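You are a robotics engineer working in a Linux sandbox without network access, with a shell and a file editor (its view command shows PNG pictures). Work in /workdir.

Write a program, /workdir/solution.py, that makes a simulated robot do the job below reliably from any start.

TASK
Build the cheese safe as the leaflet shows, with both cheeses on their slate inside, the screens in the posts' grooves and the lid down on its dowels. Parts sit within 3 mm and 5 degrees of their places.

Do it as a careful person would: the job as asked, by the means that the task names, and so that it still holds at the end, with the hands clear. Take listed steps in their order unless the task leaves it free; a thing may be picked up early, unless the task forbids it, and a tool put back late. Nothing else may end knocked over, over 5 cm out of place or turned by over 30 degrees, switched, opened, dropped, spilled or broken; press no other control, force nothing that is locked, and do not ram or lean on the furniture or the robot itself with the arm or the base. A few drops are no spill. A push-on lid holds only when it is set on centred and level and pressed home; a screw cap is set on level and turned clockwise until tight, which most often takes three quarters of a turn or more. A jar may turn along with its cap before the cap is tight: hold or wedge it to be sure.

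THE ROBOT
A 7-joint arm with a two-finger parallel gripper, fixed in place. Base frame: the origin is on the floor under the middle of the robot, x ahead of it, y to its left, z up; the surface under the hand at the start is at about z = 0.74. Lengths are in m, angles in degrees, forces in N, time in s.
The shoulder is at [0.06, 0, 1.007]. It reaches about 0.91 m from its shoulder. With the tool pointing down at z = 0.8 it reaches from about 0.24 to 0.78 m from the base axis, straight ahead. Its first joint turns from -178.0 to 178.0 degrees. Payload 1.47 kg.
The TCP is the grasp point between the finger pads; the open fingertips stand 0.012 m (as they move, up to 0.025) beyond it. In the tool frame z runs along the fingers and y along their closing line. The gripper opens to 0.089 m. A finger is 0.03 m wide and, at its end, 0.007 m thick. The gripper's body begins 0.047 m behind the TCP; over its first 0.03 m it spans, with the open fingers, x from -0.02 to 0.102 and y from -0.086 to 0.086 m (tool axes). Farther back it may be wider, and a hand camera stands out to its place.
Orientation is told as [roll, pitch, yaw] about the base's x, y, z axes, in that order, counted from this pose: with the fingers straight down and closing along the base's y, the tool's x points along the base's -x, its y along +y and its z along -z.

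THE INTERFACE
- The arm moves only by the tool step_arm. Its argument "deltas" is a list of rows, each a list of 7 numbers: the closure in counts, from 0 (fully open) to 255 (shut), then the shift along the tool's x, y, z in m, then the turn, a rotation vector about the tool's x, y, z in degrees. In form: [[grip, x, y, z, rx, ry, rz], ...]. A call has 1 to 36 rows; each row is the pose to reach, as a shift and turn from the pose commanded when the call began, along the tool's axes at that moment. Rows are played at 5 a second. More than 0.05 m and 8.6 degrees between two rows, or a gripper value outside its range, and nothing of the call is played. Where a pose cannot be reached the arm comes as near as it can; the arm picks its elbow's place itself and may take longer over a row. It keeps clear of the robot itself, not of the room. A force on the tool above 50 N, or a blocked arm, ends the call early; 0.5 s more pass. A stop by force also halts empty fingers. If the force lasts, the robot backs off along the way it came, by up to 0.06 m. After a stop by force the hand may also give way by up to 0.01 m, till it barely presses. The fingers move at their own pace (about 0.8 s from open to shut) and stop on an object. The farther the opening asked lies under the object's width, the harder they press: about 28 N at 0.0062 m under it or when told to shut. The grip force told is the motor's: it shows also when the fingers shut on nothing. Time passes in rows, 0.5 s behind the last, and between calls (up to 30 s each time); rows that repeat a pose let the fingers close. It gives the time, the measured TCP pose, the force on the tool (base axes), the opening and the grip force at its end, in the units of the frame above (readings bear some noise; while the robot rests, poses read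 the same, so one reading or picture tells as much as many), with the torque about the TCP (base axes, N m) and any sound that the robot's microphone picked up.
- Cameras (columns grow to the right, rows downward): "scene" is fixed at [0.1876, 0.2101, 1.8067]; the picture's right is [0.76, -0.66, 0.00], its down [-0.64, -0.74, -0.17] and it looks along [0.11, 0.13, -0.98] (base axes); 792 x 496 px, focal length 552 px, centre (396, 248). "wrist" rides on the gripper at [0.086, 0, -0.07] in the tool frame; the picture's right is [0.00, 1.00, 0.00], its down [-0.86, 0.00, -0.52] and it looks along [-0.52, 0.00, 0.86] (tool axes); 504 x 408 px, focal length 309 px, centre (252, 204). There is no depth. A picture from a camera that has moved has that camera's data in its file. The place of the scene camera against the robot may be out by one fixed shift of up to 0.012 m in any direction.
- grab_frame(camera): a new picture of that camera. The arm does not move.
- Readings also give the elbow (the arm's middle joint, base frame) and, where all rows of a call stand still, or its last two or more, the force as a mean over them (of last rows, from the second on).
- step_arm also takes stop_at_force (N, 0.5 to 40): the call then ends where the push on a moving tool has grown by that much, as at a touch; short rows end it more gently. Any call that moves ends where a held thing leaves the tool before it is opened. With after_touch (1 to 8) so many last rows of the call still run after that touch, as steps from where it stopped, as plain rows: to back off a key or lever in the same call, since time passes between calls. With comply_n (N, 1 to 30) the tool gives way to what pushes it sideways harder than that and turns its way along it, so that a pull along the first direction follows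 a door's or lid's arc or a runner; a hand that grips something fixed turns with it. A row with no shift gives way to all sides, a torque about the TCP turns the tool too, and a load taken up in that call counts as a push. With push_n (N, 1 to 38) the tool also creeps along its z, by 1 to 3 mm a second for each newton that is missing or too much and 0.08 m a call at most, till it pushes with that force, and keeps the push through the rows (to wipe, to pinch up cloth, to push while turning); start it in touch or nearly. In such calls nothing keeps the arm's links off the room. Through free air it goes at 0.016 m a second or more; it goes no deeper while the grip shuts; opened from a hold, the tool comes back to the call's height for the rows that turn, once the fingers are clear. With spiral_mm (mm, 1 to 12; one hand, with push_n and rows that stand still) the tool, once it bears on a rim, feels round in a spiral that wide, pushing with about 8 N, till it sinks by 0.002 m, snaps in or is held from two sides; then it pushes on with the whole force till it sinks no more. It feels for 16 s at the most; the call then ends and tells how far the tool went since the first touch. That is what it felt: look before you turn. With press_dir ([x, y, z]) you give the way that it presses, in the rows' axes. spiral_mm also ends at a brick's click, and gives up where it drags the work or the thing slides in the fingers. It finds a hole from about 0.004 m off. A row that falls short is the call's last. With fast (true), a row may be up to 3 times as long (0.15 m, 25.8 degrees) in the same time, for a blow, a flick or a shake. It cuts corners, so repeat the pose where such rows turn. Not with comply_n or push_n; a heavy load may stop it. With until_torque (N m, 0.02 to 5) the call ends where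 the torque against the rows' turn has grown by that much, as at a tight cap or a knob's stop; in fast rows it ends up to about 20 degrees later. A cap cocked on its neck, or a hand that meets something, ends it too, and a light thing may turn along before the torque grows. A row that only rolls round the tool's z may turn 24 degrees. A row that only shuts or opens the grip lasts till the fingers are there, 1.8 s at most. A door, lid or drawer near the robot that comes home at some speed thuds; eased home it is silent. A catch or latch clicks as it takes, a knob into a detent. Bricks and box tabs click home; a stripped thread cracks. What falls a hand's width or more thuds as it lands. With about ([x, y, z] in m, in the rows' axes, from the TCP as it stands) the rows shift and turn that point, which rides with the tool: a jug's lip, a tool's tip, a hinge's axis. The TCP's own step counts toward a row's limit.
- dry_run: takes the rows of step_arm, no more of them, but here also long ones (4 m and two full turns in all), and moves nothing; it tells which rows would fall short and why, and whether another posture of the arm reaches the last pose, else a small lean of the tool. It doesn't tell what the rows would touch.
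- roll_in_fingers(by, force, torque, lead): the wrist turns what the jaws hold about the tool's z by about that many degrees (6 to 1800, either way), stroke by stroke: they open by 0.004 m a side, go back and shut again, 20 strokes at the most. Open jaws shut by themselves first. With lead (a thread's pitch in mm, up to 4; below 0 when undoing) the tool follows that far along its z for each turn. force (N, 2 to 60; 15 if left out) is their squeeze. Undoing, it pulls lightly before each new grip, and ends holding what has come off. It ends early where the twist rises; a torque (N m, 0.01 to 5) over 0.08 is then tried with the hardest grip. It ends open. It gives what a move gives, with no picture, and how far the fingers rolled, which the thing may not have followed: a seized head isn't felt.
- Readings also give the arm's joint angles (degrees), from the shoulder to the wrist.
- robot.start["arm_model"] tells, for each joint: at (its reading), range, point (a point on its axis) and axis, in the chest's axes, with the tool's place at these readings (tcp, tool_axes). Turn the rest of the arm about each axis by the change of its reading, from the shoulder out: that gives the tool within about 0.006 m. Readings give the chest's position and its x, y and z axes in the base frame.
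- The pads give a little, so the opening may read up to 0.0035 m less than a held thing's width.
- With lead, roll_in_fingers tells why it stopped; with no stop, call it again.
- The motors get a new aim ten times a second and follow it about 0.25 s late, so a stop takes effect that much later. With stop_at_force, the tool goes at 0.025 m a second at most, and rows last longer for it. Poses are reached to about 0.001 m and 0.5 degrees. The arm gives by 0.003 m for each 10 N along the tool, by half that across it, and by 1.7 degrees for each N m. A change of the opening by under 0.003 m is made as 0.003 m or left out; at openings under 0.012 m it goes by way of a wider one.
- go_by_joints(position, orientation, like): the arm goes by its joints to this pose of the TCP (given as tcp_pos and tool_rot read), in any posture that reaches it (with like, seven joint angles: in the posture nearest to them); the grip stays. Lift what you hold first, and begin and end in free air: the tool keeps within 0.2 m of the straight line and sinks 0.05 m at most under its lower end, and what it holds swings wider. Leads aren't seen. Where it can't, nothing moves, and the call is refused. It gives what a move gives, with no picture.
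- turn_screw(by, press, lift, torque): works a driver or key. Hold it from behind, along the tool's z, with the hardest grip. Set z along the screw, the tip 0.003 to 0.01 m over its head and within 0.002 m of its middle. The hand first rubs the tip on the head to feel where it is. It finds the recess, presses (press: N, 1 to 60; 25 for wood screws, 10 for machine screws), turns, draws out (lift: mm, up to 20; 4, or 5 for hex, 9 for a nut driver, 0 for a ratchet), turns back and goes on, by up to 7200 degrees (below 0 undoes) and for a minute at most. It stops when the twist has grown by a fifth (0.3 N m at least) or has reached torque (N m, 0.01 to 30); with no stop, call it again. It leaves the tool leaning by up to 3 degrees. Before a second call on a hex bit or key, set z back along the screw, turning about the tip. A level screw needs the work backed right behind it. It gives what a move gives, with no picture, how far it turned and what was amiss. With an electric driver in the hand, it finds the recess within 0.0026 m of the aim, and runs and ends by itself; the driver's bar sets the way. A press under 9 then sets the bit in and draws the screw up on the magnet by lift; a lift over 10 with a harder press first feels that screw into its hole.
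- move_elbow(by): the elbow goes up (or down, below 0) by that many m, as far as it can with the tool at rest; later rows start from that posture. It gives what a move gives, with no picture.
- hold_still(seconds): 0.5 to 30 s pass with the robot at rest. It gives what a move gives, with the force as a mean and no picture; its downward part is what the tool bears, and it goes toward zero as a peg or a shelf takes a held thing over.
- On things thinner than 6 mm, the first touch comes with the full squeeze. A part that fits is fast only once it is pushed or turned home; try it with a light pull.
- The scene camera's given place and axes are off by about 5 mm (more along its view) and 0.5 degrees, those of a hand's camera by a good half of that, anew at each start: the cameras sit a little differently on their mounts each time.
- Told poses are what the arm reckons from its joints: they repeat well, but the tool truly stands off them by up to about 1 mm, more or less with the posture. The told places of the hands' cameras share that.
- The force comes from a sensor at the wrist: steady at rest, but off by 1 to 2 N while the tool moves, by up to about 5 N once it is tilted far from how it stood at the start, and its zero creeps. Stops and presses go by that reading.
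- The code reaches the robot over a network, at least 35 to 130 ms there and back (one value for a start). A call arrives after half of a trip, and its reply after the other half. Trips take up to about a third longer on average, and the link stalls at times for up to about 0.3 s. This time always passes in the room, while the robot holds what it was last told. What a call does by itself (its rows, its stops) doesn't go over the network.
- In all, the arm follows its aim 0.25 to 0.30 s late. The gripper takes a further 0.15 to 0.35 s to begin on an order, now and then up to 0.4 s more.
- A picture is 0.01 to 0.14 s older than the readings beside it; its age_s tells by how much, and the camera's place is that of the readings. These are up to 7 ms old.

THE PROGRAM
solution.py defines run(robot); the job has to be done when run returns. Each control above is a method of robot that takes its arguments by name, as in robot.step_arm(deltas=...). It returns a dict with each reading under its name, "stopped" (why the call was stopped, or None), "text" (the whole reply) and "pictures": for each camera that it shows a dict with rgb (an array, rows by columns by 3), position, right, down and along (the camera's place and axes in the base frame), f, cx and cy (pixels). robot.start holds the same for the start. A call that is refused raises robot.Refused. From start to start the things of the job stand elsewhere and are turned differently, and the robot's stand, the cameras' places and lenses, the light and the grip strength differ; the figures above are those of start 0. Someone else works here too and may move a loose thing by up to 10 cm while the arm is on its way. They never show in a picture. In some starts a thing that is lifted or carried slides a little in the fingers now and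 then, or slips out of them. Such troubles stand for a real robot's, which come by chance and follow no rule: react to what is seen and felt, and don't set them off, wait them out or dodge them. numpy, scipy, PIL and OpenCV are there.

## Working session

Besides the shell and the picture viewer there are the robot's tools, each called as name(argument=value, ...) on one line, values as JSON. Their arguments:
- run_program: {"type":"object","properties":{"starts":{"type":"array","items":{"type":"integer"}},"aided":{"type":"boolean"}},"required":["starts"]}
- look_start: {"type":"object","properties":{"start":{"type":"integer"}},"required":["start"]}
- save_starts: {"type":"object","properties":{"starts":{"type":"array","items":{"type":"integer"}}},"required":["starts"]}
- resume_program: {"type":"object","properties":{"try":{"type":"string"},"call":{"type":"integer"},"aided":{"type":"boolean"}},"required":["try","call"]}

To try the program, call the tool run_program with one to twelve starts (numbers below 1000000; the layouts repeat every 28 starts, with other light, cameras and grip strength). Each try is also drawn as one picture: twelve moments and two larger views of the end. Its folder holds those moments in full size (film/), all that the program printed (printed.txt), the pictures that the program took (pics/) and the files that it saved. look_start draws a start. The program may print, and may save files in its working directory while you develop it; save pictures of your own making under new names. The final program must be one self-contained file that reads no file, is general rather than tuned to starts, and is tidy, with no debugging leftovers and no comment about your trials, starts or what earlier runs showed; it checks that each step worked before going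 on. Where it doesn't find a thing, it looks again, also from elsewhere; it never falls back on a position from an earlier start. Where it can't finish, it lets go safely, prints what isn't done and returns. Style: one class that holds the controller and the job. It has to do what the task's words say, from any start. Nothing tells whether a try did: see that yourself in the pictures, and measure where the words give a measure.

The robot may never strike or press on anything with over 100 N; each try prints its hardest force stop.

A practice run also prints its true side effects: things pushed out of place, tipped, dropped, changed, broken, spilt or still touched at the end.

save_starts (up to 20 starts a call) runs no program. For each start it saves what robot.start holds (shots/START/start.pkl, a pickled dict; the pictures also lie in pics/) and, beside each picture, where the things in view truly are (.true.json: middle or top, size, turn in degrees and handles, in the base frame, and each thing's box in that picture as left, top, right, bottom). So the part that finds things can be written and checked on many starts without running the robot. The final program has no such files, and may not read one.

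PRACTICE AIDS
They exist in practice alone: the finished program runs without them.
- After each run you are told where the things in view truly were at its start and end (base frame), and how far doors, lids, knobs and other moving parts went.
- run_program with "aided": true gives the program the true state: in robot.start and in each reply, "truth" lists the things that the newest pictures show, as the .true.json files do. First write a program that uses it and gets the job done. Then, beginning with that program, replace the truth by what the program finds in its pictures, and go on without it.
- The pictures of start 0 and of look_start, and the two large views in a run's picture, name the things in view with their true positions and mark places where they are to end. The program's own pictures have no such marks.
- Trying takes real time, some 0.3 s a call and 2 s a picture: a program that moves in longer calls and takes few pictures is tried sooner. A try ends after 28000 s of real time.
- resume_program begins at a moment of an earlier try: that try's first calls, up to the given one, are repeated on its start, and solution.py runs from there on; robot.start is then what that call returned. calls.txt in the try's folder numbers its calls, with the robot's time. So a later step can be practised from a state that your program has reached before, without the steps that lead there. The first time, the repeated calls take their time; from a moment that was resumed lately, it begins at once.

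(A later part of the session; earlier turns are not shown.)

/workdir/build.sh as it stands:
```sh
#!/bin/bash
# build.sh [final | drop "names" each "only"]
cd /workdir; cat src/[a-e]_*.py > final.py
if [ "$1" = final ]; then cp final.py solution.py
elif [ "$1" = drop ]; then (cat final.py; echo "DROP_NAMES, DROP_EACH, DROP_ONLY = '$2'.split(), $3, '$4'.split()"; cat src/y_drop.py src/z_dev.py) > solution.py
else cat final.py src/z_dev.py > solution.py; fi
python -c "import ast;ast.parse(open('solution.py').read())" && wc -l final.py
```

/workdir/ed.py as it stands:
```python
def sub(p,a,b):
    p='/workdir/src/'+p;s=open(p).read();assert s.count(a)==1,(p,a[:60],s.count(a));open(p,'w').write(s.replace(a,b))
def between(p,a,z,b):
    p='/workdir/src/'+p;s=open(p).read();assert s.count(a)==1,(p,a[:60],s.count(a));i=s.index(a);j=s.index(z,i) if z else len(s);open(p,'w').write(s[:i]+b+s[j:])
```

```bash
cd /workdir && sed -n 420,620p src/e_job.py; cat src/y_drop.py src/z_dev.py
```

```text
        tool = min((polar(radius(spot), azimuth(spot), TABLE, roll) @ tip
                    for spot in self.open_spots() for roll in range(-120, 121, 30)), key=lambda T: self.effort(T, part, 0.05))
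        self.travel(raised(tool, SLIDE))
        self.feel(raised(tool, 0.001), 3)
        self.let_go(part)
        part.lost = True

    def route(self, start, end):
        """Places, 1 cm apart, along a short bent line that keeps away from everything but the two boards."""
        standing = self.others(self.held, self.base, self.holder)
        tree = KDTree(np.vstack([apply(t.pose, t.model.points)[:, :2] for t in standing]))

        def corners(bends):
            return np.stack(np.broadcast_arrays(start, bends[..., :2], bends[..., 2:], end), -2)

        def score(bends):
            legs = np.diff(corners(bends), axis=1)
            places = corners(bends)[:, :3, None] + legs[:, :, None] * np.linspace(0, 1, 16)[:, None]
            crowding = np.maximum(0, 0.045 - tree.query(places, distance_upper_bound=0.05)[0]).mean(-1)
            return -(norm(legs, axis=2) * (1 + 2000 * crowding)).sum(1)

        straight = np.r_[(2 * start + end) / 3, (start + 2 * end) / 3]
        tries = straight + self.rng.normal(size=(400, 4)) * self.rng.uniform(0, 0.3, (400, 1)) * norm(end - start)
        bent = corners(evolve(score, tries, np.full(4, 0.05 * norm(end - start)), self.rng, 16))
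        return np.vstack([along(a, b, 0.01) for a, b in zip(bent, bent[1:])] + [end])

    def carry_low(self, goal):
        """Takes a post to the goal just above the boards, so that it has nowhere to fall from.

        Its foot is looked at before it moves off, once past its socket, and before the base's edge.
        """
        post = self.held
        for leg in range(8):
            if not self.sight_held():
                raise RuntimeError("it isn't seen in the fingers")
            places = self.route(post.pose[:2, 3], goal[:2, 3])
            end = goal @ inv(self.in_hand)
            turn = azimuth(end) - azimuth(self.aim) - twist(end) + twist(self.aim)
            poses = [pose(*xy, goal[2, 3], heading(goal) - turn * left)
                     for xy, left in zip(places, np.linspace(1, 0, len(places)))]
            by_base = [clearance(at_height(T, TABLE)[None, :3, 3], self.base.model, self.base.pose)[0] < 0.025 for T in poses]
            count = 4 if leg == 0 else by_base.index(True) if by_base.index(True) > 3 else len(poses)
            if self.play(self.within_reach([T @ inv(self.in_hand) for T in poses[:count]]), stop_at_force=3):
                if count >= len(poses):
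                    return
        raise RuntimeError("its way is blocked")

    def put(self, part):
        """Carries the held part to its seat, lines it up by sight, seats it and lets go."""
        seat = part.seats[self.best_seat(part, inv(self.in_hand))[1]]

        def tool_at(height):
            return raised(self.base.pose @ seat, height) @ inv(self.in_hand)

        if part.name == "post" and max(tilt(self.aim), tilt(part.pose)) < 4:
            self.carry_low(raised(self.base.pose @ seat, part.entry + 0.001))
        else:
            self.travel(tool_at(part.approach))
            if not self.sight_held():
                raise RuntimeError("it isn't seen in the fingers")
            self.move(tool_at(max(part.entry, part.approach - SLIDE / 2)), 0.015)
        for _ in range(3):
            if not self.feel(tool_at(part.entry), 5):
                self.move(raised(self.aim, 0.01))
            self.sight_held()
            if displacement(part.model, part.pose, self.reachable(tool_at(part.entry)) @ self.in_hand) < 0.001:
                break
        self.move(tool_at(part.entry), 0.01)
        self.feel(tool_at(-0.0015 * part.push - 0.003), part.push)
        if part.snug and self.tool[2, 3] - tool_at(0)[2, 3] > part.slack:
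            self.work_in(part, tool_at)
        if not self.holding():
            raise RuntimeError("it slipped out")
        if abs(self.tool[2, 3] - tool_at(0)[2, 3]) > 2 * part.slack:
            self.move(tool_at(part.approach), 0.01)
            raise RuntimeError("it doesn't go home")
        self.let_go(part)
        part.carrier, part.seat = self.base, seat

    def work_in(self, part, tool_at):
        """The part stopped short of its seat: feels round for the way in, and presses."""
        self.sight_held()
        if self.tool[2, 3] - tool_at(0)[2, 3] > part.slack:
            down = (-self.aim[2, :3]).tolist()
            self.play([self.aim] * 2, push_n=part.push + 6, spiral_mm=3, press_dir=down)
            self.aim = self.tool
            self.feel(tool_at(-0.0015 * part.push - 0.003), part.push)

    def let_go(self, part):
        self.held = None
        self.grip(part.opening)
        self.move(backed_off(self.aim, 0.07), 0.015)

    def sits(self, part, views):
        """Whether the part, let go of, is seen in its seat."""
        target = self.base.pose @ part.seat
        spread = (0.002, 0.002, 0.002, 0.7, 0.7, 1) if part.snug else (0.002, 0.002, 0, 0, 0, 2)
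        part.pose, share = self.match(part, [target], views, spread)
        part.lost = share < 0.5
        off = step_between(target, part.pose)
        return not part.lost and norm(off[:3]) < (0.002 if len(views) == 1 else 0.0025) and norm(off[3:]) < 3.5

    def misplaced(self, parts):
        """Looks the work over from three sides; gives those of the parts that don't sit right."""
        views = self.look_round(self.base.pose)
        self.refind_base(views)
        return [part for part in parts if not self.sits(part, views)]

    def attempt(self, part):
        """One go at taking a part and putting it in its place; tells whether it is then seen there."""
        if not self.holding():
            self.take(part)
        if self.best_seat(part, inv(self.in_hand))[0] > BLOCKED:
            self.set_aside(part)
            return False
        self.put(part)
        view = self.look()
        self.sight_base(part, view)
        return self.sits(part, [view]) or not self.misplaced([part])

    def regroup(self, part):
        """After a mishap: frees the hand if the part is gone, and sees whether the base has been shifted."""
        if not self.holding():
            self.let_go(part)
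            part.lost = True
        if self.held is not self.lid:
            self.refind_base([self.overhead(radius(self.base.pose), azimuth(self.base.pose))])

    def install(self, part):
        troubled = False
        for _ in range(10):
            try:
                if troubled:
                    self.regroup(part)
                troubled = False
                if self.attempt(part):
                    return
            except RuntimeError as mishap:
                print(f"{part.name}: {mishap}; trying again")
                troubled = True
        raise LookupError(f"the {part.name} won't go into its place")

    # ------------------------------------------------------------ the job

    def assign_seats(self):
        """Posts and screens each get a place of their own; the far ones are filled first."""
        def far_first(places):
            return sorted(places, key=lambda seats: -radius(self.base.pose @ seats[0]))
        self.posts.sort(key=lambda post: distance(post.pose, self.base.pose))
        corners = far_first([turned(*at, BOARD, 90) for at in SOCKETS])
        ends = far_first([turned(x, 0, BOARD, 180, 90) for x in (-0.085, 0.085)])
        sides = far_first([turned(0, y, BOARD, 180) for y in (-0.065, 0.065)])
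        for part, seats in zip(self.posts + self.screens, corners + ends + sides):
            part.seats = seats
        for part in self.parts:
            part.home = part.pose

    def review(self, parts):
        """Puts right, in the order of building, whichever of the parts isn't seen in its place."""
        for _ in range(4):
            wrong = self.misplaced(parts)
            if not wrong:
                return
            self.install(wrong[0])
        raise LookupError(f"the {wrong[0].name} doesn't stay in its place")

    def stand_down(self):
        """Sets down what is still held, and takes the hand up clear of the work."""
        if self.holding():
            self.feel(raised(self.aim, -0.2), 4)
            self.let_go(self.held)
        self.move(at_height(self.aim, max(self.aim[2, 3], 1.03)))

    def run(self):
        steps = [self.posts, [self.slate], self.cheeses, self.screens, [self.lid]]
        try:
            self.survey()
            self.assign_seats()
            while steps:
                for part in steps[0]:
                    self.install(part)
                self.review(steps[0] if part is self.lid else [p for p in self.parts if p.seat is not None])
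                steps.pop(0)
        except (LookupError, RuntimeError, self.robot.Refused) as trouble:
            print(f"Stopped: {trouble}.")
        try:
            self.stand_down()
        except (RuntimeError, self.robot.Refused) as trouble:
            print(f"The hand may not be clear: {trouble}.")
        left = dict.fromkeys(part.name for step in steps for part in step)
        print("Not done: " + ", ".join(left) if left else "The cheese safe is built.")


def run(robot):
    CheeseSafeBuilder(robot).run()


# ======== development only: opens the fingers on the way, to practise the recovery
_D = SimpleNamespace(rng=None, left={}, names=DROP_NAMES, each=DROP_EACH, only=DROP_ONLY)
_play0, _install0, _mis0 = CheeseSafeBuilder.play, CheeseSafeBuilder.install, CheeseSafeBuilder.misplaced
def _dplay(self, poses, **k):
    p = self.held
    if _D.rng is None and self.base.pose is not None: _D.rng = np.random.default_rng(int(abs(self.base.pose[0, 3]) * 1e6))
    if p and any(n in p.name for n in _D.names) and _D.left.setdefault(id(p), _D.each) > 0 and norm((poses[-1] - self.aim)[:2, 3]) > 0.06 and tilt(self.in_hand) < 35 and (p.name != 'post' or _D.rng.random() < .7):
        _D.left[id(p)] -= 1
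        cut = int(_D.rng.uniform(.25, .9) * len(poses)) + 1
        rows = [[self.closure if i < cut else max(0, round(255 * (1 - (p.widths[0] + .008) / FULL_OPENING))), T] for i, T in enumerate(poses[:cut + 4])]
        for f in range(0, len(rows), 30):
            self.note(self.robot.step_arm(deltas=[[c, *map(float, step_between(self.aim, T))] for c, T in rows[f:f + 30]], **k)); self.aim = self.tool
        self.grip(p.widths[0] + .008); self.play([self.aim] * 4)
        raise RuntimeError('PRACTICE DROP')
    return _play0(self, poses, **k)
CheeseSafeBuilder.play = _dplay
if _D.only:
    CheeseSafeBuilder.install = lambda s, p: _install0(s, p) if any(n in p.name for n in _D.only) else None
    CheeseSafeBuilder.misplaced = lambda s, ps: _mis0(s, ps) if all(p.seat is not None for p in ps) else []


# ======== development only
import builtins, pickle, time, traceback
np.set_printoptions(precision=2, suppress=True, linewidth=200)
_LOG = open('log.txt', 'w')
def log(*a): builtins.print(*a, file=_LOG, flush=True)
def print(*a): log('PRINT', *a); builtins.print(*a)
K = CheeseSafeBuilder
NAMES = {'base': 'cheese safe base', 'post holder': 'post holder', 'screen rack': 'screen holder', 'post': 'grooved post', 'slate': 'cheese slate', 'lid': 'cheese safe lid'}
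S = SimpleNamespace(n=0, truth=[], calls=0)
def _mm(d): return np.r_[d[:3] * 1000, d[3:]].round(1)
def _truth(item, T):
    c = [t for t in S.truth if t['name'] == NAMES.get(item.name, item.name)]
    if not c: return ''
    mid = apply(T, ((item.model.corners.min(0) + item.model.corners.max(0)) / 2)[None])[0]
    t = min(c, key=lambda t: norm(mid - t['centre']))
    return f"| vs truth {((mid - t['centre']) * 1000).round(1)} yaw {wrap(heading(T) - t['yaw'], 90):.1f} tilt {t['tilt']}"
def _wrap(name, after=None, before=None):
    f = getattr(K, name)
    def g(self, *a, **k):
        if before: before(self, *a, **k)
        r = f(self, *a, **k)
        if after: after(self, r, *a, **k)
        return r
    setattr(K, name, g)
def _look(self):
    o = self.robot.grab_frame(camera='wrist'); S.truth = o.get('truth', []); S.n += 1; S.calls += 1
    pic = o['pictures']['wrist']
    pickle.dump(dict(pictures={'wrist': {k: v for k, v in pic.items() if k != 'rgb'}}, truth=S.truth, corr=self.correction, held=self.held.name if self.held else None,
                     reading={k: v for k, v in self.reading.items() if k != 'pictures'}, things=[(t.name, t.pose) for t in self.things]), open(f'L{S.n:03d}.pkl', 'wb'))
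    cv2.imwrite(f'L{S.n:03d}.png', pic['rgb'][..., ::-1])
    log(f'  look {S.n} call {S.calls} t={self.reading["t"]} z={self.tool[2,3]:.3f} r={radius(self.tool):.3f} tw={twist(self.tool):.0f} tilt={tilt(self.tool):.0f} J3={self.reading["joint angles"][2]:.0f} open={self.reading["opening"]} gf={self.reading["gripper_force"]}')
    return make_view(pic, self.tool, self.reading['opening'], self.correction)
K.look = _look
def _note(self, r, reply):
    if reply is not self.robot.start: S.calls += 1
    if reply.get('sound'): log('  SOUND', reply['sound'], 't', reply['t'])
_wrap('note', _note)
def _play(self, r, poses, **k):
    if not r or k.get('push_n'):
        log('  stop', self.reading['stopped'], k, 'short', _mm(step_between(self.tool, poses[-1])), 'F', self.reading['force'], 'open', self.reading['opening'], 't', self.reading['t'], 'call', S.calls)
        if k.get('push_n') or not self.reading['stopped']: log('     ', self.reading['text'][:300].replace('\n', ' '))
_wrap('play', _play)
_wrap('match', lambda s, r, item, starts, *a, **k: log(f'    match {item.name} q={r[1]:.2f} moved', _mm(step_between(starts[0], r[0])), _truth(item, r[0])))
_wrap('confirm', lambda s, r, item, views, *a: r or log('    NOT confirmed', item.name, colour_score(item.model, item.pose[None], views)))
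_wrap('discover', lambda s, r, item, *a: log('    discover', item.name, r, None if item.pose is None else (item.pose[:3, 3].round(3).tolist(), round(heading(item.pose)), round(tilt(item.pose)), _truth(item, item.pose))))
_wrap('sight_held', lambda s, r: s.held and log('    HELD', s.held.name, r, _mm(step_between(DOWN, s.in_hand))[:3], 'tilt', round(tilt(s.in_hand), 1), 'foot z', round(s.held.pose[2, 3] - TABLE, 4), 'T', s.reading['wrist_torque']))
_wrap('calibrate', lambda s, r, e: log('  correction', _mm(step_between(np.eye(4), s.correction)), 'base yaw', round(heading(s.base.pose), 1), 'label', [round(float(label_score(s.base.pose @ pose(yaw=y), e + r)), 2) for y in (0, 180)]))
_wrap('install', None, lambda s, p: log('==', p.name, 't', s.reading['t'], 'call', S.calls))
_wrap('choose_grasp', lambda s, g, p: log(f'  grasp tilt {tilt(g):.0f} effort {s.effort(p.pose @ g, p, .01):.2f} seat {s.best_seat(p, g)[0]:.2f} stretch {stretch(p.pose @ g):.3f}'))
_wrap('grip', lambda s, r, w: log(f'  grip {w:.4f} ->', s.reading['opening'], s.reading['gripper_force'], 'F', s.reading['force']))
_wrap('let_go', None, lambda s, p: log('  let go; in base', _mm(step_between(s.base.pose, p.pose))[:3]))
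_wrap('sits', lambda s, r, p, views: log('  CHECK', len(views), p.name, r, _mm(step_between(s.base.pose @ p.seat, p.pose))))
for _n in ('bring_nearer', 'work_in', 'set_aside', 'find'): _wrap(_n, None, lambda s, p, *a, _n=_n: log('  >>', _n, p.name))
def run(robot):
    try: CheeseSafeBuilder(robot).run()
    except Exception: log(traceback.format_exc()); raise
```

```bash
cd /workdir && cat src/c_vision.py; cat digest.py moves.py show.sh
```

```text
# ---------------------------------------------------------------- pictures

# Shades of each colour: its weight, its mean log(R/G), log(G/B) and log(G) against the table's
# own colour, and the lower triangle of the matrix that scales a difference to standard deviations.
PALETTE = np.array([
    (YELLOW, 0.95, 0.00, -0.01, 0.01, 52, -3.9, 13.5, 6.8, 2.0, 5.7),
    (YELLOW, 0.05, 0.07, -0.10, -0.63, 22, 0.0, 7.0, 1.5, 1.5, 4.0),
    (WOOD, 0.88, 0.06, -0.49, -0.09, 47, -10.9, 17.5, 6.5, 3.8, 5.0),
    (WOOD, 0.12, 0.15, -0.35, -0.95, 21, -6.1, 7.1, 1.2, 0.6, 2.3),
    (GREEN, 0.90, -0.30, -0.67, -0.16, 28, -2.6, 20.0, 0.7, 4.4, 4.6),
    (GREEN, 0.10, -0.24, -0.59, -0.77, 19, -7.3, 12.6, 0.4, -1.2, 2.7),
    (GREY, 1.00, -0.16, -0.86, -0.78, 35, -1.1, 25.0, 1.5, 1.6, 3.8),
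    (WHITE, 1.00, -0.11, -0.74, 0.22, 46, -1.7, 23.0, 4.7, 4.7, 5.0),
    (ORANGE, 0.85, 0.30, -0.22, -0.29, 28, -15.6, 15.1, 6.4, 2.6, 4.0),
    (ORANGE, 0.05, 0.35, -0.26, -1.09, 18, -5.8, 10.3, 0.6, 0.2, 3.2),
    (ORANGE, 0.10, 0.12, -0.38, 0.28, 28, -15.6, 15.1, 6.4, 2.6, 6.0),
    (DARK, 1.00, 0.00, -0.70, -1.80, 6.7, 0.0, 4.0, 0.0, 0.0, 3.3),
    (FLOOR, 1.00, 0.15, -0.61, -0.87, 18, -5.8, 10.7, 1.6, -0.4, 3.6)], np.float32)


def colour_features(rgb):
    log = np.log(cv2.GaussianBlur(rgb.astype(np.float32), (0, 0), 0.8) + 6)
    return np.dstack([log[..., 0] - log[..., 1], log[..., 1] - log[..., 2], log[..., 1]])


def colour_shares(rgb):
    """For each pixel, how likely it is to show each colour of the palette, and a narrow dark groove."""
    features = colour_features(rgb)
    table = (features[..., 1] > 0.66) & (features[..., 0] < 0.25) & (features[..., 2] > 4.2)
    features -= np.median(features[table], 0) if table.mean() > 0.02 else np.float32((0.15, 0.84, 5.08))
    likelihood = np.zeros(rgb.shape[:2] + (FLOOR + 1,), np.float32)
    for shade in PALETTE:
        scale = np.zeros((3, 3), np.float32)
        scale[np.tril_indices(3)] = shade[5:]
        cost = (((features - shade[2:5]) @ scale) ** 2).sum(-1)
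        likelihood[..., int(shade[0])] += shade[1] * np.linalg.det(scale) * (1 + cost / 8) ** -5.5
    darker = cv2.morphologyEx(features[..., 2], cv2.MORPH_BLACKHAT, cv2.getStructuringElement(cv2.MORPH_ELLIPSE, (13, 13)))
    return np.dstack([likelihood / (likelihood.sum(-1, keepdims=True) + 0.5), np.clip(2.5 * darker - 0.15, 0, 1)])


def project(view, points):
    local = (points - view.camera[:3, 3]) @ view.camera[:3, :3]
    return local[..., :2] / np.maximum(local[..., 2:], 0.005) * view.focal + view.centre


def make_view(picture, tool, opening, correction):
    """A picture with its camera's pose, its colours and the pixels that the fingers leave free."""
    camera = pose(*picture["position"])
    axes = np.c_[picture["right"], picture["down"], picture["along"]]
    camera[:3, :3] = Rotation.from_matrix(axes).as_matrix()
    view = SimpleNamespace(
        told=camera, camera=camera @ correction, tool=tool, focal=picture["f"],
        centre=np.array([picture["cx"], picture["cy"]]) - 0.5,
        tones=np.sqrt(picture["rgb"].astype(np.float32)), shares=colour_shares(picture["rgb"]))
    view.free = np.pad(np.ones(np.subtract(view.tones.shape[:2], 4), np.uint8), 2)
    for corners in finger_boxes(opening):
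        pixels = project(view, apply(tool, corners))
        cv2.fillConvexPoly(view.free, cv2.convexHull(pixels.round().astype(np.int32)), 0)
    return view


def pixel_index(view, pixels):
    rows, columns = view.free.shape
    return (np.clip(pixels[..., 1] + 0.5, 0, rows - 1).astype(int),
            np.clip(pixels[..., 0] + 0.5, 0, columns - 1).astype(int))


def colour_score(model, poses, views):
    """How well the colours in the views agree with the part at each of the poses (1 at best)."""
    total = 0
    for colour, weight, points in model.probes:
        world, agree, seen = apply(poses, points), 0, 0
        for view in views:
            index = pixel_index(view, project(view, world))
            share, free = view.shares[..., colour][index], view.free[index]
            agree, seen = agree + free * (share if weight > 0 else 1 - share), seen + free
        total += abs(weight) * np.log(0.05 + ((agree + 0.04) / (seen + 0.1)).mean(-1))
    return np.exp(total / sum(abs(weight) for _, weight, _ in model.probes))


def evolve(score, candidates, spread, rng, climbers=128):
    """The best row found by letting the best candidates climb, ever fewer and in ever finer steps."""
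    values = score(candidates)
    while climbers:
        parents = candidates[np.argsort(-values)[:climbers]]
        jitter = rng.normal(size=(climbers, 8 + 400 // climbers, len(spread))) * spread
        jitter[:, 0] = 0
        tried = parents[:, None] + jitter
        results = score(tried.reshape(-1, len(spread))).reshape(climbers, -1)
        candidates, values = tried[np.arange(climbers), results.argmax(1)], results.max(1)
        climbers, spread = climbers // 2, spread * 0.75
    return candidates[0]


def search(model, T, views, span, rng, count, possible):
    """Yields possible poses within the span around T whose colours fit, the best first."""
    def placed(steps):
        return T @ motion(steps * (1, 1, 1, 1, 1, 0)) @ motion(steps * (0, 0, 0, 0, 0, 1))

    def score(steps):
        values = []
        for poses in np.array_split(placed(steps), len(steps) // 4000 + 1):
            agreement = colour_score(model, poses, views)
            agreement[agreement > 0.3] *= possible(poses[agreement > 0.3])
            values.append(agreement)
        return np.concatenate(values) * (abs(steps[:, :5]) <= span[:5]).all(1)
    span = np.asarray(span, float)
    spread = np.minimum(span / 2, [0.009] * 3 + [8] * 3)
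    candidates = rng.uniform(-1, 1, (count, 6)) * span
    for _ in range(3):
        best = evolve(score, candidates, spread, rng)
        nearby = best + rng.uniform(-1, 1, (3000, 6)) * np.minimum(span, [0.03] * 3 + [180] * 3)
        best = evolve(score, np.vstack([best, nearby]), spread, rng, 32)
        if score(best[None]) < 0.55:
            return
        yield placed(best)
        candidates = candidates[norm(candidates[:, :3] - best[:3], axis=1) > 0.04]


def hidden(points, eye, model, T):
    """Which of the points the part at T hides from the eye."""
    back = inv(T)
    near = apply(back, points) @ model.planes[:, :3].T + model.planes[:, 3] + 2e-4
    far = apply(back, eye[None]) @ model.planes[:, :3].T + model.planes[:, 3] + 2e-4
    crossing = near / (near - far + 1e-12)
    enter = np.maximum.reduceat(np.where(near > far, crossing, 0), model.first_planes, 1)
    leave = np.minimum.reduceat(np.where(near > far, 1, crossing), model.first_planes, 1)
    return (leave > np.maximum(enter, 0)).any(1)


REACH_PX = np.arange(-20, 20.1, 0.5)


def edge_evidence(model, T, view, others):
    """The part's visible edge points, and how much the picture looks like that edge at each offset."""
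    eye = view.camera[:3, 3]
    points = apply(T, model.points)
    faces = model.faces @ T[:3, :3].T
    facing = (faces * (eye - points)[:, None]).sum(-1)
    rim = facing[:, 0] * facing[:, 1] < 0
    crease = (facing.min(1) > 0) & ((faces[:, 0] * faces[:, 1]).sum(1) < 0.8)
    pixels = project(view, points)
    keep = np.flatnonzero((rim | crease) & (view.free[pixel_index(view, pixels)] > 0))
    for other, where in [(model, T), *others]:
        keep = keep[~hidden(points[keep], eye, other, where)]
    tangents = model.tangents[keep] @ T[:3, :3].T
    across = np.cross(tangents, points[keep] - eye)
    usable = norm(across, axis=1) > 0.15 * norm(points[keep] - eye, axis=1)
    keep, across = keep[usable], across[usable]
    if len(keep) < 8:
        return None
    across *= np.where((across * faces[keep].sum(1)).sum(1) < 0, -1, 1)[:, None]
    normals = (across @ view.camera[:3, :3])[:, :2]
    normals /= norm(normals, axis=1, keepdims=True)
    lines = (pixels[keep, None] + normals[:, None] * REACH_PX[:, None]).astype(np.float32)
    sideways = (normals[:, None, ::-1] * (1, -1)).astype(np.float32)
    tones = sum(cv2.remap(view.tones, lines + k * sideways, None, cv2.INTER_LINEAR) for k in (-1, 0, 1)) / 3
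    contrast = gaussian_filter1d(norm(np.roll(tones, -2, 1) - np.roll(tones, 2, 1), axis=2), 1.0, axis=1)
    index = pixel_index(view, lines)
    own = view.shares[index + (model.colours[keep, None],)]
    inner, outer = np.roll(own, 4, 1), np.roll(own, -4, 1)
    fitting = (0.3 + 0.7 * inner) * np.where(rim[keep, None], 1 - 0.4 * outer, 0.2 + 0.4 * outer)
    peaks = (contrast == maximum_filter1d(contrast, 5, axis=1)) & (contrast > 0.25) & (view.free[index] > 0)
    peaks[:, :5] = peaks[:, -5:] = False
    before, after = np.roll(contrast, 1, 1), np.roll(contrast, -1, 1)
    offsets = REACH_PX + 0.25 * (after - before) / np.maximum(2 * contrast - before - after, 1e-6)
    return SimpleNamespace(view=view, points=model.points[keep], pixels=pixels[keep], normals=normals, rim=rim[keep],
                           strength=peaks * fitting * contrast / (contrast + 0.8), offsets=offsets,
                           slack=np.maximum(1.2, 0.0005 * view.focal / norm(points[keep] - eye, axis=1)))


def sensitivity(edges, T, frame):
    """Pixels that each edge point moves along its normal per m and degree of a step in the frame."""
    view, points = edges.view, apply(T, edges.points)
    local = apply(inv(view.camera), points)
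    slope = np.c_[edges.normals, -(edges.normals * local[:, :2]).sum(1) / local[:, 2]] * view.focal / local[:, 2:]
    slope = slope @ view.camera[:3, :3].T @ frame[:3, :3]
    return np.c_[slope, np.radians(np.cross(apply(inv(frame), points), slope))]


def nearest_edges(edges, T, window):
    """Offset from each edge point at T to the best picture edge within the window, and its weight."""
    moved = ((project(edges.view, apply(T, edges.points)) - edges.pixels) * edges.normals).sum(1)
    gaps = edges.offsets - moved[:, None]
    weights = edges.strength / (1 + (gaps / window) ** 2) ** 2
    pick = np.arange(len(gaps)), weights.argmax(1)
    return gaps[pick], weights[pick]


def solve(rows, gaps, weights, spread, so_far):
    """Weighted least-squares step, with the whole step held to the given spread."""
    rows = rows * spread
    prior = np.divide(so_far, spread, out=np.zeros(len(spread)), where=spread > 0)
    return spread * np.linalg.solve(rows.T @ (rows * weights[:, None]) + np.eye(len(spread)),
                                    rows.T @ (weights * gaps) - prior)


def fit(model, start, views, spread, rng, others=(), frame=None):
    """Lays the part's edges on the pictures' edges. Gives the pose and the share of edges found.

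    The spread tells how far the pose may be off along and about the frame's axes.
    """
    frame = start if frame is None else frame
    spread, step = np.asarray(spread, float), np.zeros(6)
    T = start
    for scale in (1.0, 0.4, 0.0):
        found = [e for e in (edge_evidence(model, T, view, others) for view in views) if e]
        if not found:
            return start, 0.0
        rows = np.vstack([sensitivity(e, T, frame) for e in found])
        if scale:
            blurred = gaussian_filter1d(np.vstack([e.strength for e in found]), 1.5 + 1.5 * scale, axis=1)

            def score(steps):
                index = np.clip(2 * (steps @ rows.T - REACH_PX[0]) + 0.5, 0, len(REACH_PX) - 1).astype(int)
                strain = (((step + steps) / np.maximum(spread, 1e-9)) ** 2).sum(1)
                return blurred[np.arange(len(rows)), index].mean(1) / (1 + 0.02 * strain)
            step = step + evolve(score, rng.normal(size=(1500, 6)) * spread * scale, spread * scale / 3, rng, 8)
        for window in (2.0, 1.5, 1.0, 1.0, 1.0):
            T = frame @ motion(step) @ inv(frame) @ start
            gaps, weights = np.hstack([nearest_edges(e, T, window) for e in found])
            step = step + solve(rows, gaps, weights, spread, step)
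        T = frame @ motion(step) @ inv(frame) @ start
    rim, slack = np.concatenate([e.rim for e in found]), np.concatenate([e.slack for e in found])
    return T, float(((abs(gaps) < slack) & (weights > 0.08 / slack))[rim].sum() / (rim.sum() + 5))


def camera_correction(model, T, views, rng, others=()):
    """The error in the wrist camera's told place, from views of one part lying on the table."""
    found = []
    for view in views:
        own, share = fit(model, T, [view], (0.005, 0.005, 0.003, 0.3, 0.3, 1), rng, others)
        edges = edge_evidence(model, own, view, others)
        if share > 0.6 and edges.rim.sum() > 180:
            gaps, edges.weights = nearest_edges(edges, own, 1.0)
            edges.targets = edges.pixels + edges.normals * gaps[:, None]
            found.append(edges)
    spread = np.array([0.01, 0.01, 0, 0, 0, 2] + [0.004] * 3 + [0.4] * 3)
    step = np.zeros(12)
    for _ in range(6 if found else 0):
        now = T @ motion(step[:6])
        for e in found:
            e.view.camera = e.view.told @ motion(step[6:])
        rows = np.vstack([np.c_[sensitivity(e, now, now), -sensitivity(e, now, e.view.camera)] for e in found])
        gaps = np.concatenate([((e.targets - project(e.view, apply(now, e.points))) * e.normals).sum(1) for e in found])
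        step += solve(rows, gaps, np.concatenate([e.weights for e in found]), spread, step)
    return motion(step[6:]), T @ motion(step[:6]), len(found)


def label_score(T, views):
    """How blue the middle of the front face looks, for the base at T."""
    points = apply(T, np.vstack([along((-0.03, -0.088, z), (0.03, -0.088, z), 0.003) for z in (0.007, 0.013)]))
    scores = [-9.0]
    for view in views:
        towards = view.camera[:3, 3] - points.mean(0)
        index = pixel_index(view, project(view, points))
        if -T[:3, 1] @ towards > 0.12 * norm(towards) and view.free[index].all():
            scores.append(np.mean(view.tones[index] @ (-1, 0, 1)))
    return max(scores)

import sys,re,glob
for d in sys.argv[1:]:
    L=open(d+'/log.txt').read().split('\n'); part=''; out=[]; chk=[]
    for i,l in enumerate(L):
        if l.startswith('=='): part=l
        elif l.startswith('PRINT') or l.startswith('  >>') or 'NOT confirmed' in l or ('CHECK' in l and 'False' in l) or ('discover' in l and 'False' in l) or 'SOUND' in l or 'Traceback' in l or 'Error' in l or ('  stop' in l and 'as much as was asked' not in l):
            n=[x for x in L[:i] if x.startswith('  look')]; k=n[-1].split()[1] if n else ''
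            l=re.sub(r'; the commanded pose[^{)]*','',l)
            out.append(f'  [{part[3:].split(" t ")[0]} L{k}] {l.strip()[:170]}')
    print(d, len([x for x in L if x.startswith('  look')]),'looks'); print('\n'.join(out))
from rp import *
for d in runs(*sys.argv[1:]):
    last={};out=[]
    for n in range(1,count(d)+1):
        o=rec(d,n)
        for t in o['truth']:
            if t['name'] in('round cheese','square cheese','cheese slate','cheese safe lid','cheese safe base','post holder','screen holder') and not (o['held'] and o['held'] in t['name']):
                k=last.get(t['name'])
                if k is not None and norm(np.subtract(k,t['centre']))>.0025: out.append(f"L{n} {t['name'].replace('cheese','').strip()} {t['centre']} t{t['tilt']}")
                last[t['name']]=t['centre']
    print(d[-7:],'; '.join(out))
#!/bin/bash
# show.sh run from to [width]
sed -n "/look $2 /,/look $3 /p" runs/$1/log.txt | sed 's/; the commanded pose[^{]*//; s/stopped in row [0-9]*: the force on the tool changed by as much as was asked/touch/; s/, .press_dir.: \[[^]]*\]//; s/  */ /g' | cut -c1-${4:-150}
```

```bash
cd /workdir && python - <<'E'
from ed import *
sub('e_job.py','except (LookupError, RuntimeError, self.robot.Refused) as trouble:','except (LookupError, RuntimeError, ValueError, self.robot.Refused) as trouble:')
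E
./build.sh final
```

```text
1334 final.py
```

run_program(starts=[100], aided=false)

```text
start 100: the program ran to its end; ended at 543 s after 304 calls; force stops 0; side effects: none; picture: runs/026_start100/film.png
truly, at the start (base frame, m): cheese safe base middle [0.416, 0.263, 0.75], turned 15.0 degrees; grooved post middle [0.248, 0.566, 0.818], turned -92.0 degrees; grooved post middle [0.245, 0.508, 0.818], turned -92.0 degrees; grooved post middle [0.243, 0.45, 0.818], turned -92.0 degrees; grooved post middle [0.241, 0.392, 0.818], turned -92.0 degrees; short screen middle [0.384, 0.502, 0.805], turned -72.0 degrees; short screen middle [0.422, 0.515, 0.805], turned -72.0 degrees; long screen middle [0.46, 0.527, 0.805], turned -72.0 degrees; long screen middle [0.498, 0.539, 0.805], turned -72.0 degrees; cheese slate middle [0.508, 0.039, 0.775], turned 6.0 degrees; round cheese middle [0.416, -0.124, 0.755], turned 70.0 degrees; square cheese middle [0.547, -0.122, 0.753], turned 147.0 degrees; cheese safe lid middle [0.757, 0.051, 0.762], turned 10.0 degrees; screen holder middle [0.441, 0.521, 0.754], turned -72.0 degrees; cheese safe leaflet middle [0.725, 0.398, 0.873], turned -67.0 degrees; post holder middle [0.244, 0.479, 0.75], turned -92.0 degrees
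truly, at the end (base frame, m): cheese safe base middle [0.416, 0.263, 0.75], turned 15.0 degrees; grooved post middle [0.351, 0.177, 0.818], turned -165.0 degrees; grooved post middle [0.317, 0.303, 0.818], turned -164.0 degrees; grooved post middle [0.515, 0.222, 0.818], turned -165.0 degrees; grooved post middle [0.481, 0.348, 0.818], turned -75.0 degrees; short screen middle [0.334, 0.239, 0.817], turned -75.0 degrees; long screen middle [0.434, 0.2, 0.817], turned -165.0 degrees; cheese safe lid middle [0.417, 0.262, 0.897], turned 15.0 degrees; cheese safe leaflet middle [0.725, 0.398, 0.873], turned -67.0 degrees; screen holder middle [0.441, 0.521, 0.754], turned -72.0 degrees; post holder middle [0.244, 0.479, 0.75], turned -92.0 degrees
The cheese safe is built.
```

View /workdir/runs/026_start100/film.png

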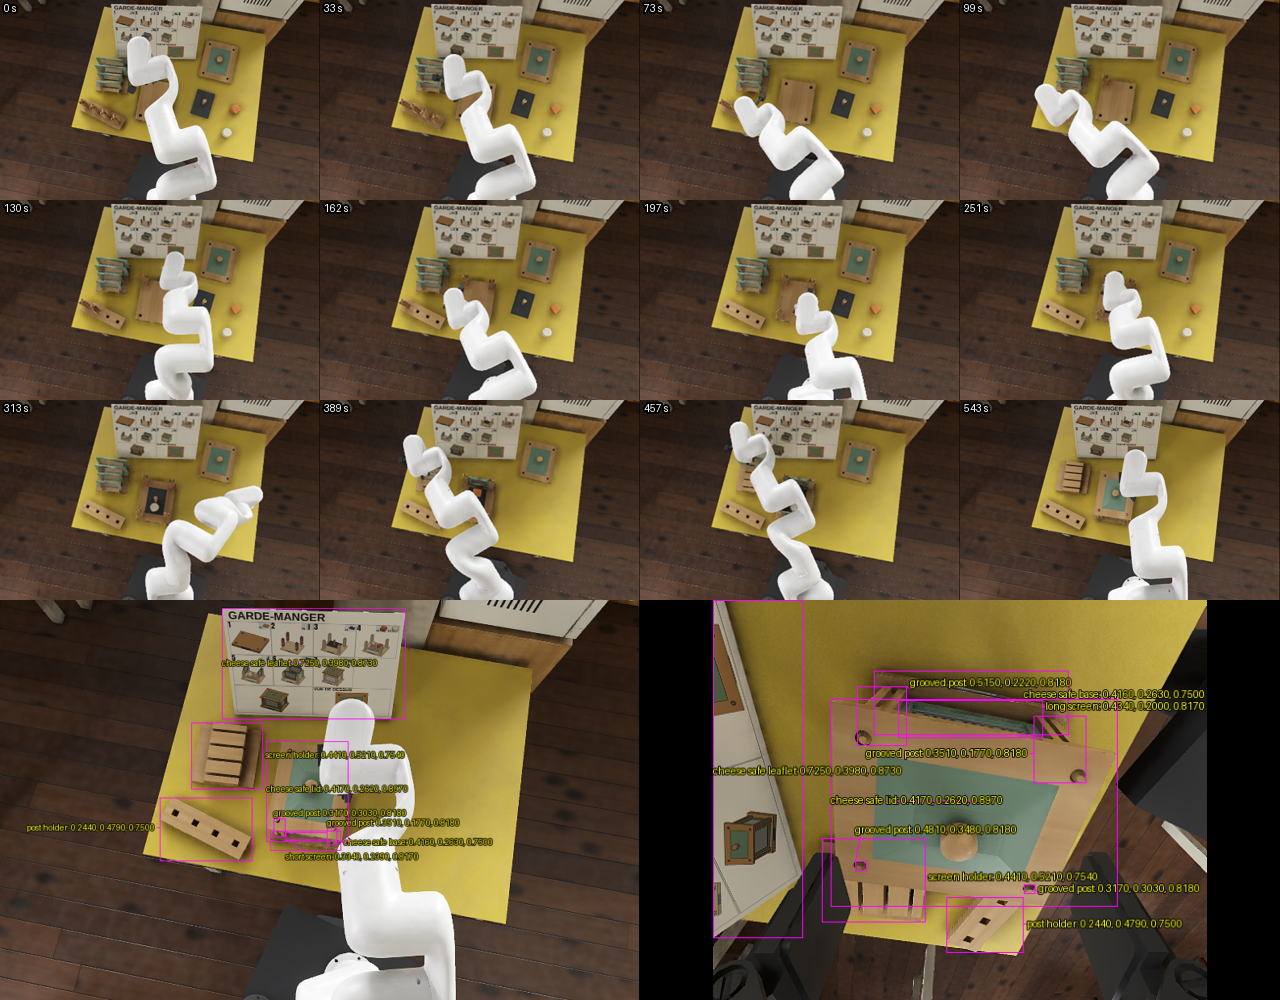

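```bash
cd /workdir; ls runs/026_start100 runs/026_start100/film; ls runs/026_start100/pics | head -5; ls runs/026_start100/pics | wc -l; nproc; df -h . | tail -1
```

```text
runs/026_start100:
calls.txt
film
film.png
pics
printed.txt
solution.py

runs/026_start100/film:
00_0s.png
01_33s.png
02_73s.png
03_99s.png
04_130s.png
05_162s.png
06_197s.png
07_251s.png
08_313s.png
09_389s.png
10_457s.png
11_543s.png
000_scene.json
000_scene.png
000_wrist.json
000_wrist.png
003_wrist.json
188
2
/dev/vda        252G  5.2G   77G   7% /
```

```bash
cd /workdir && cp final.py fallback_v1.py && ./build.sh
```

```text
1334 final.py
```

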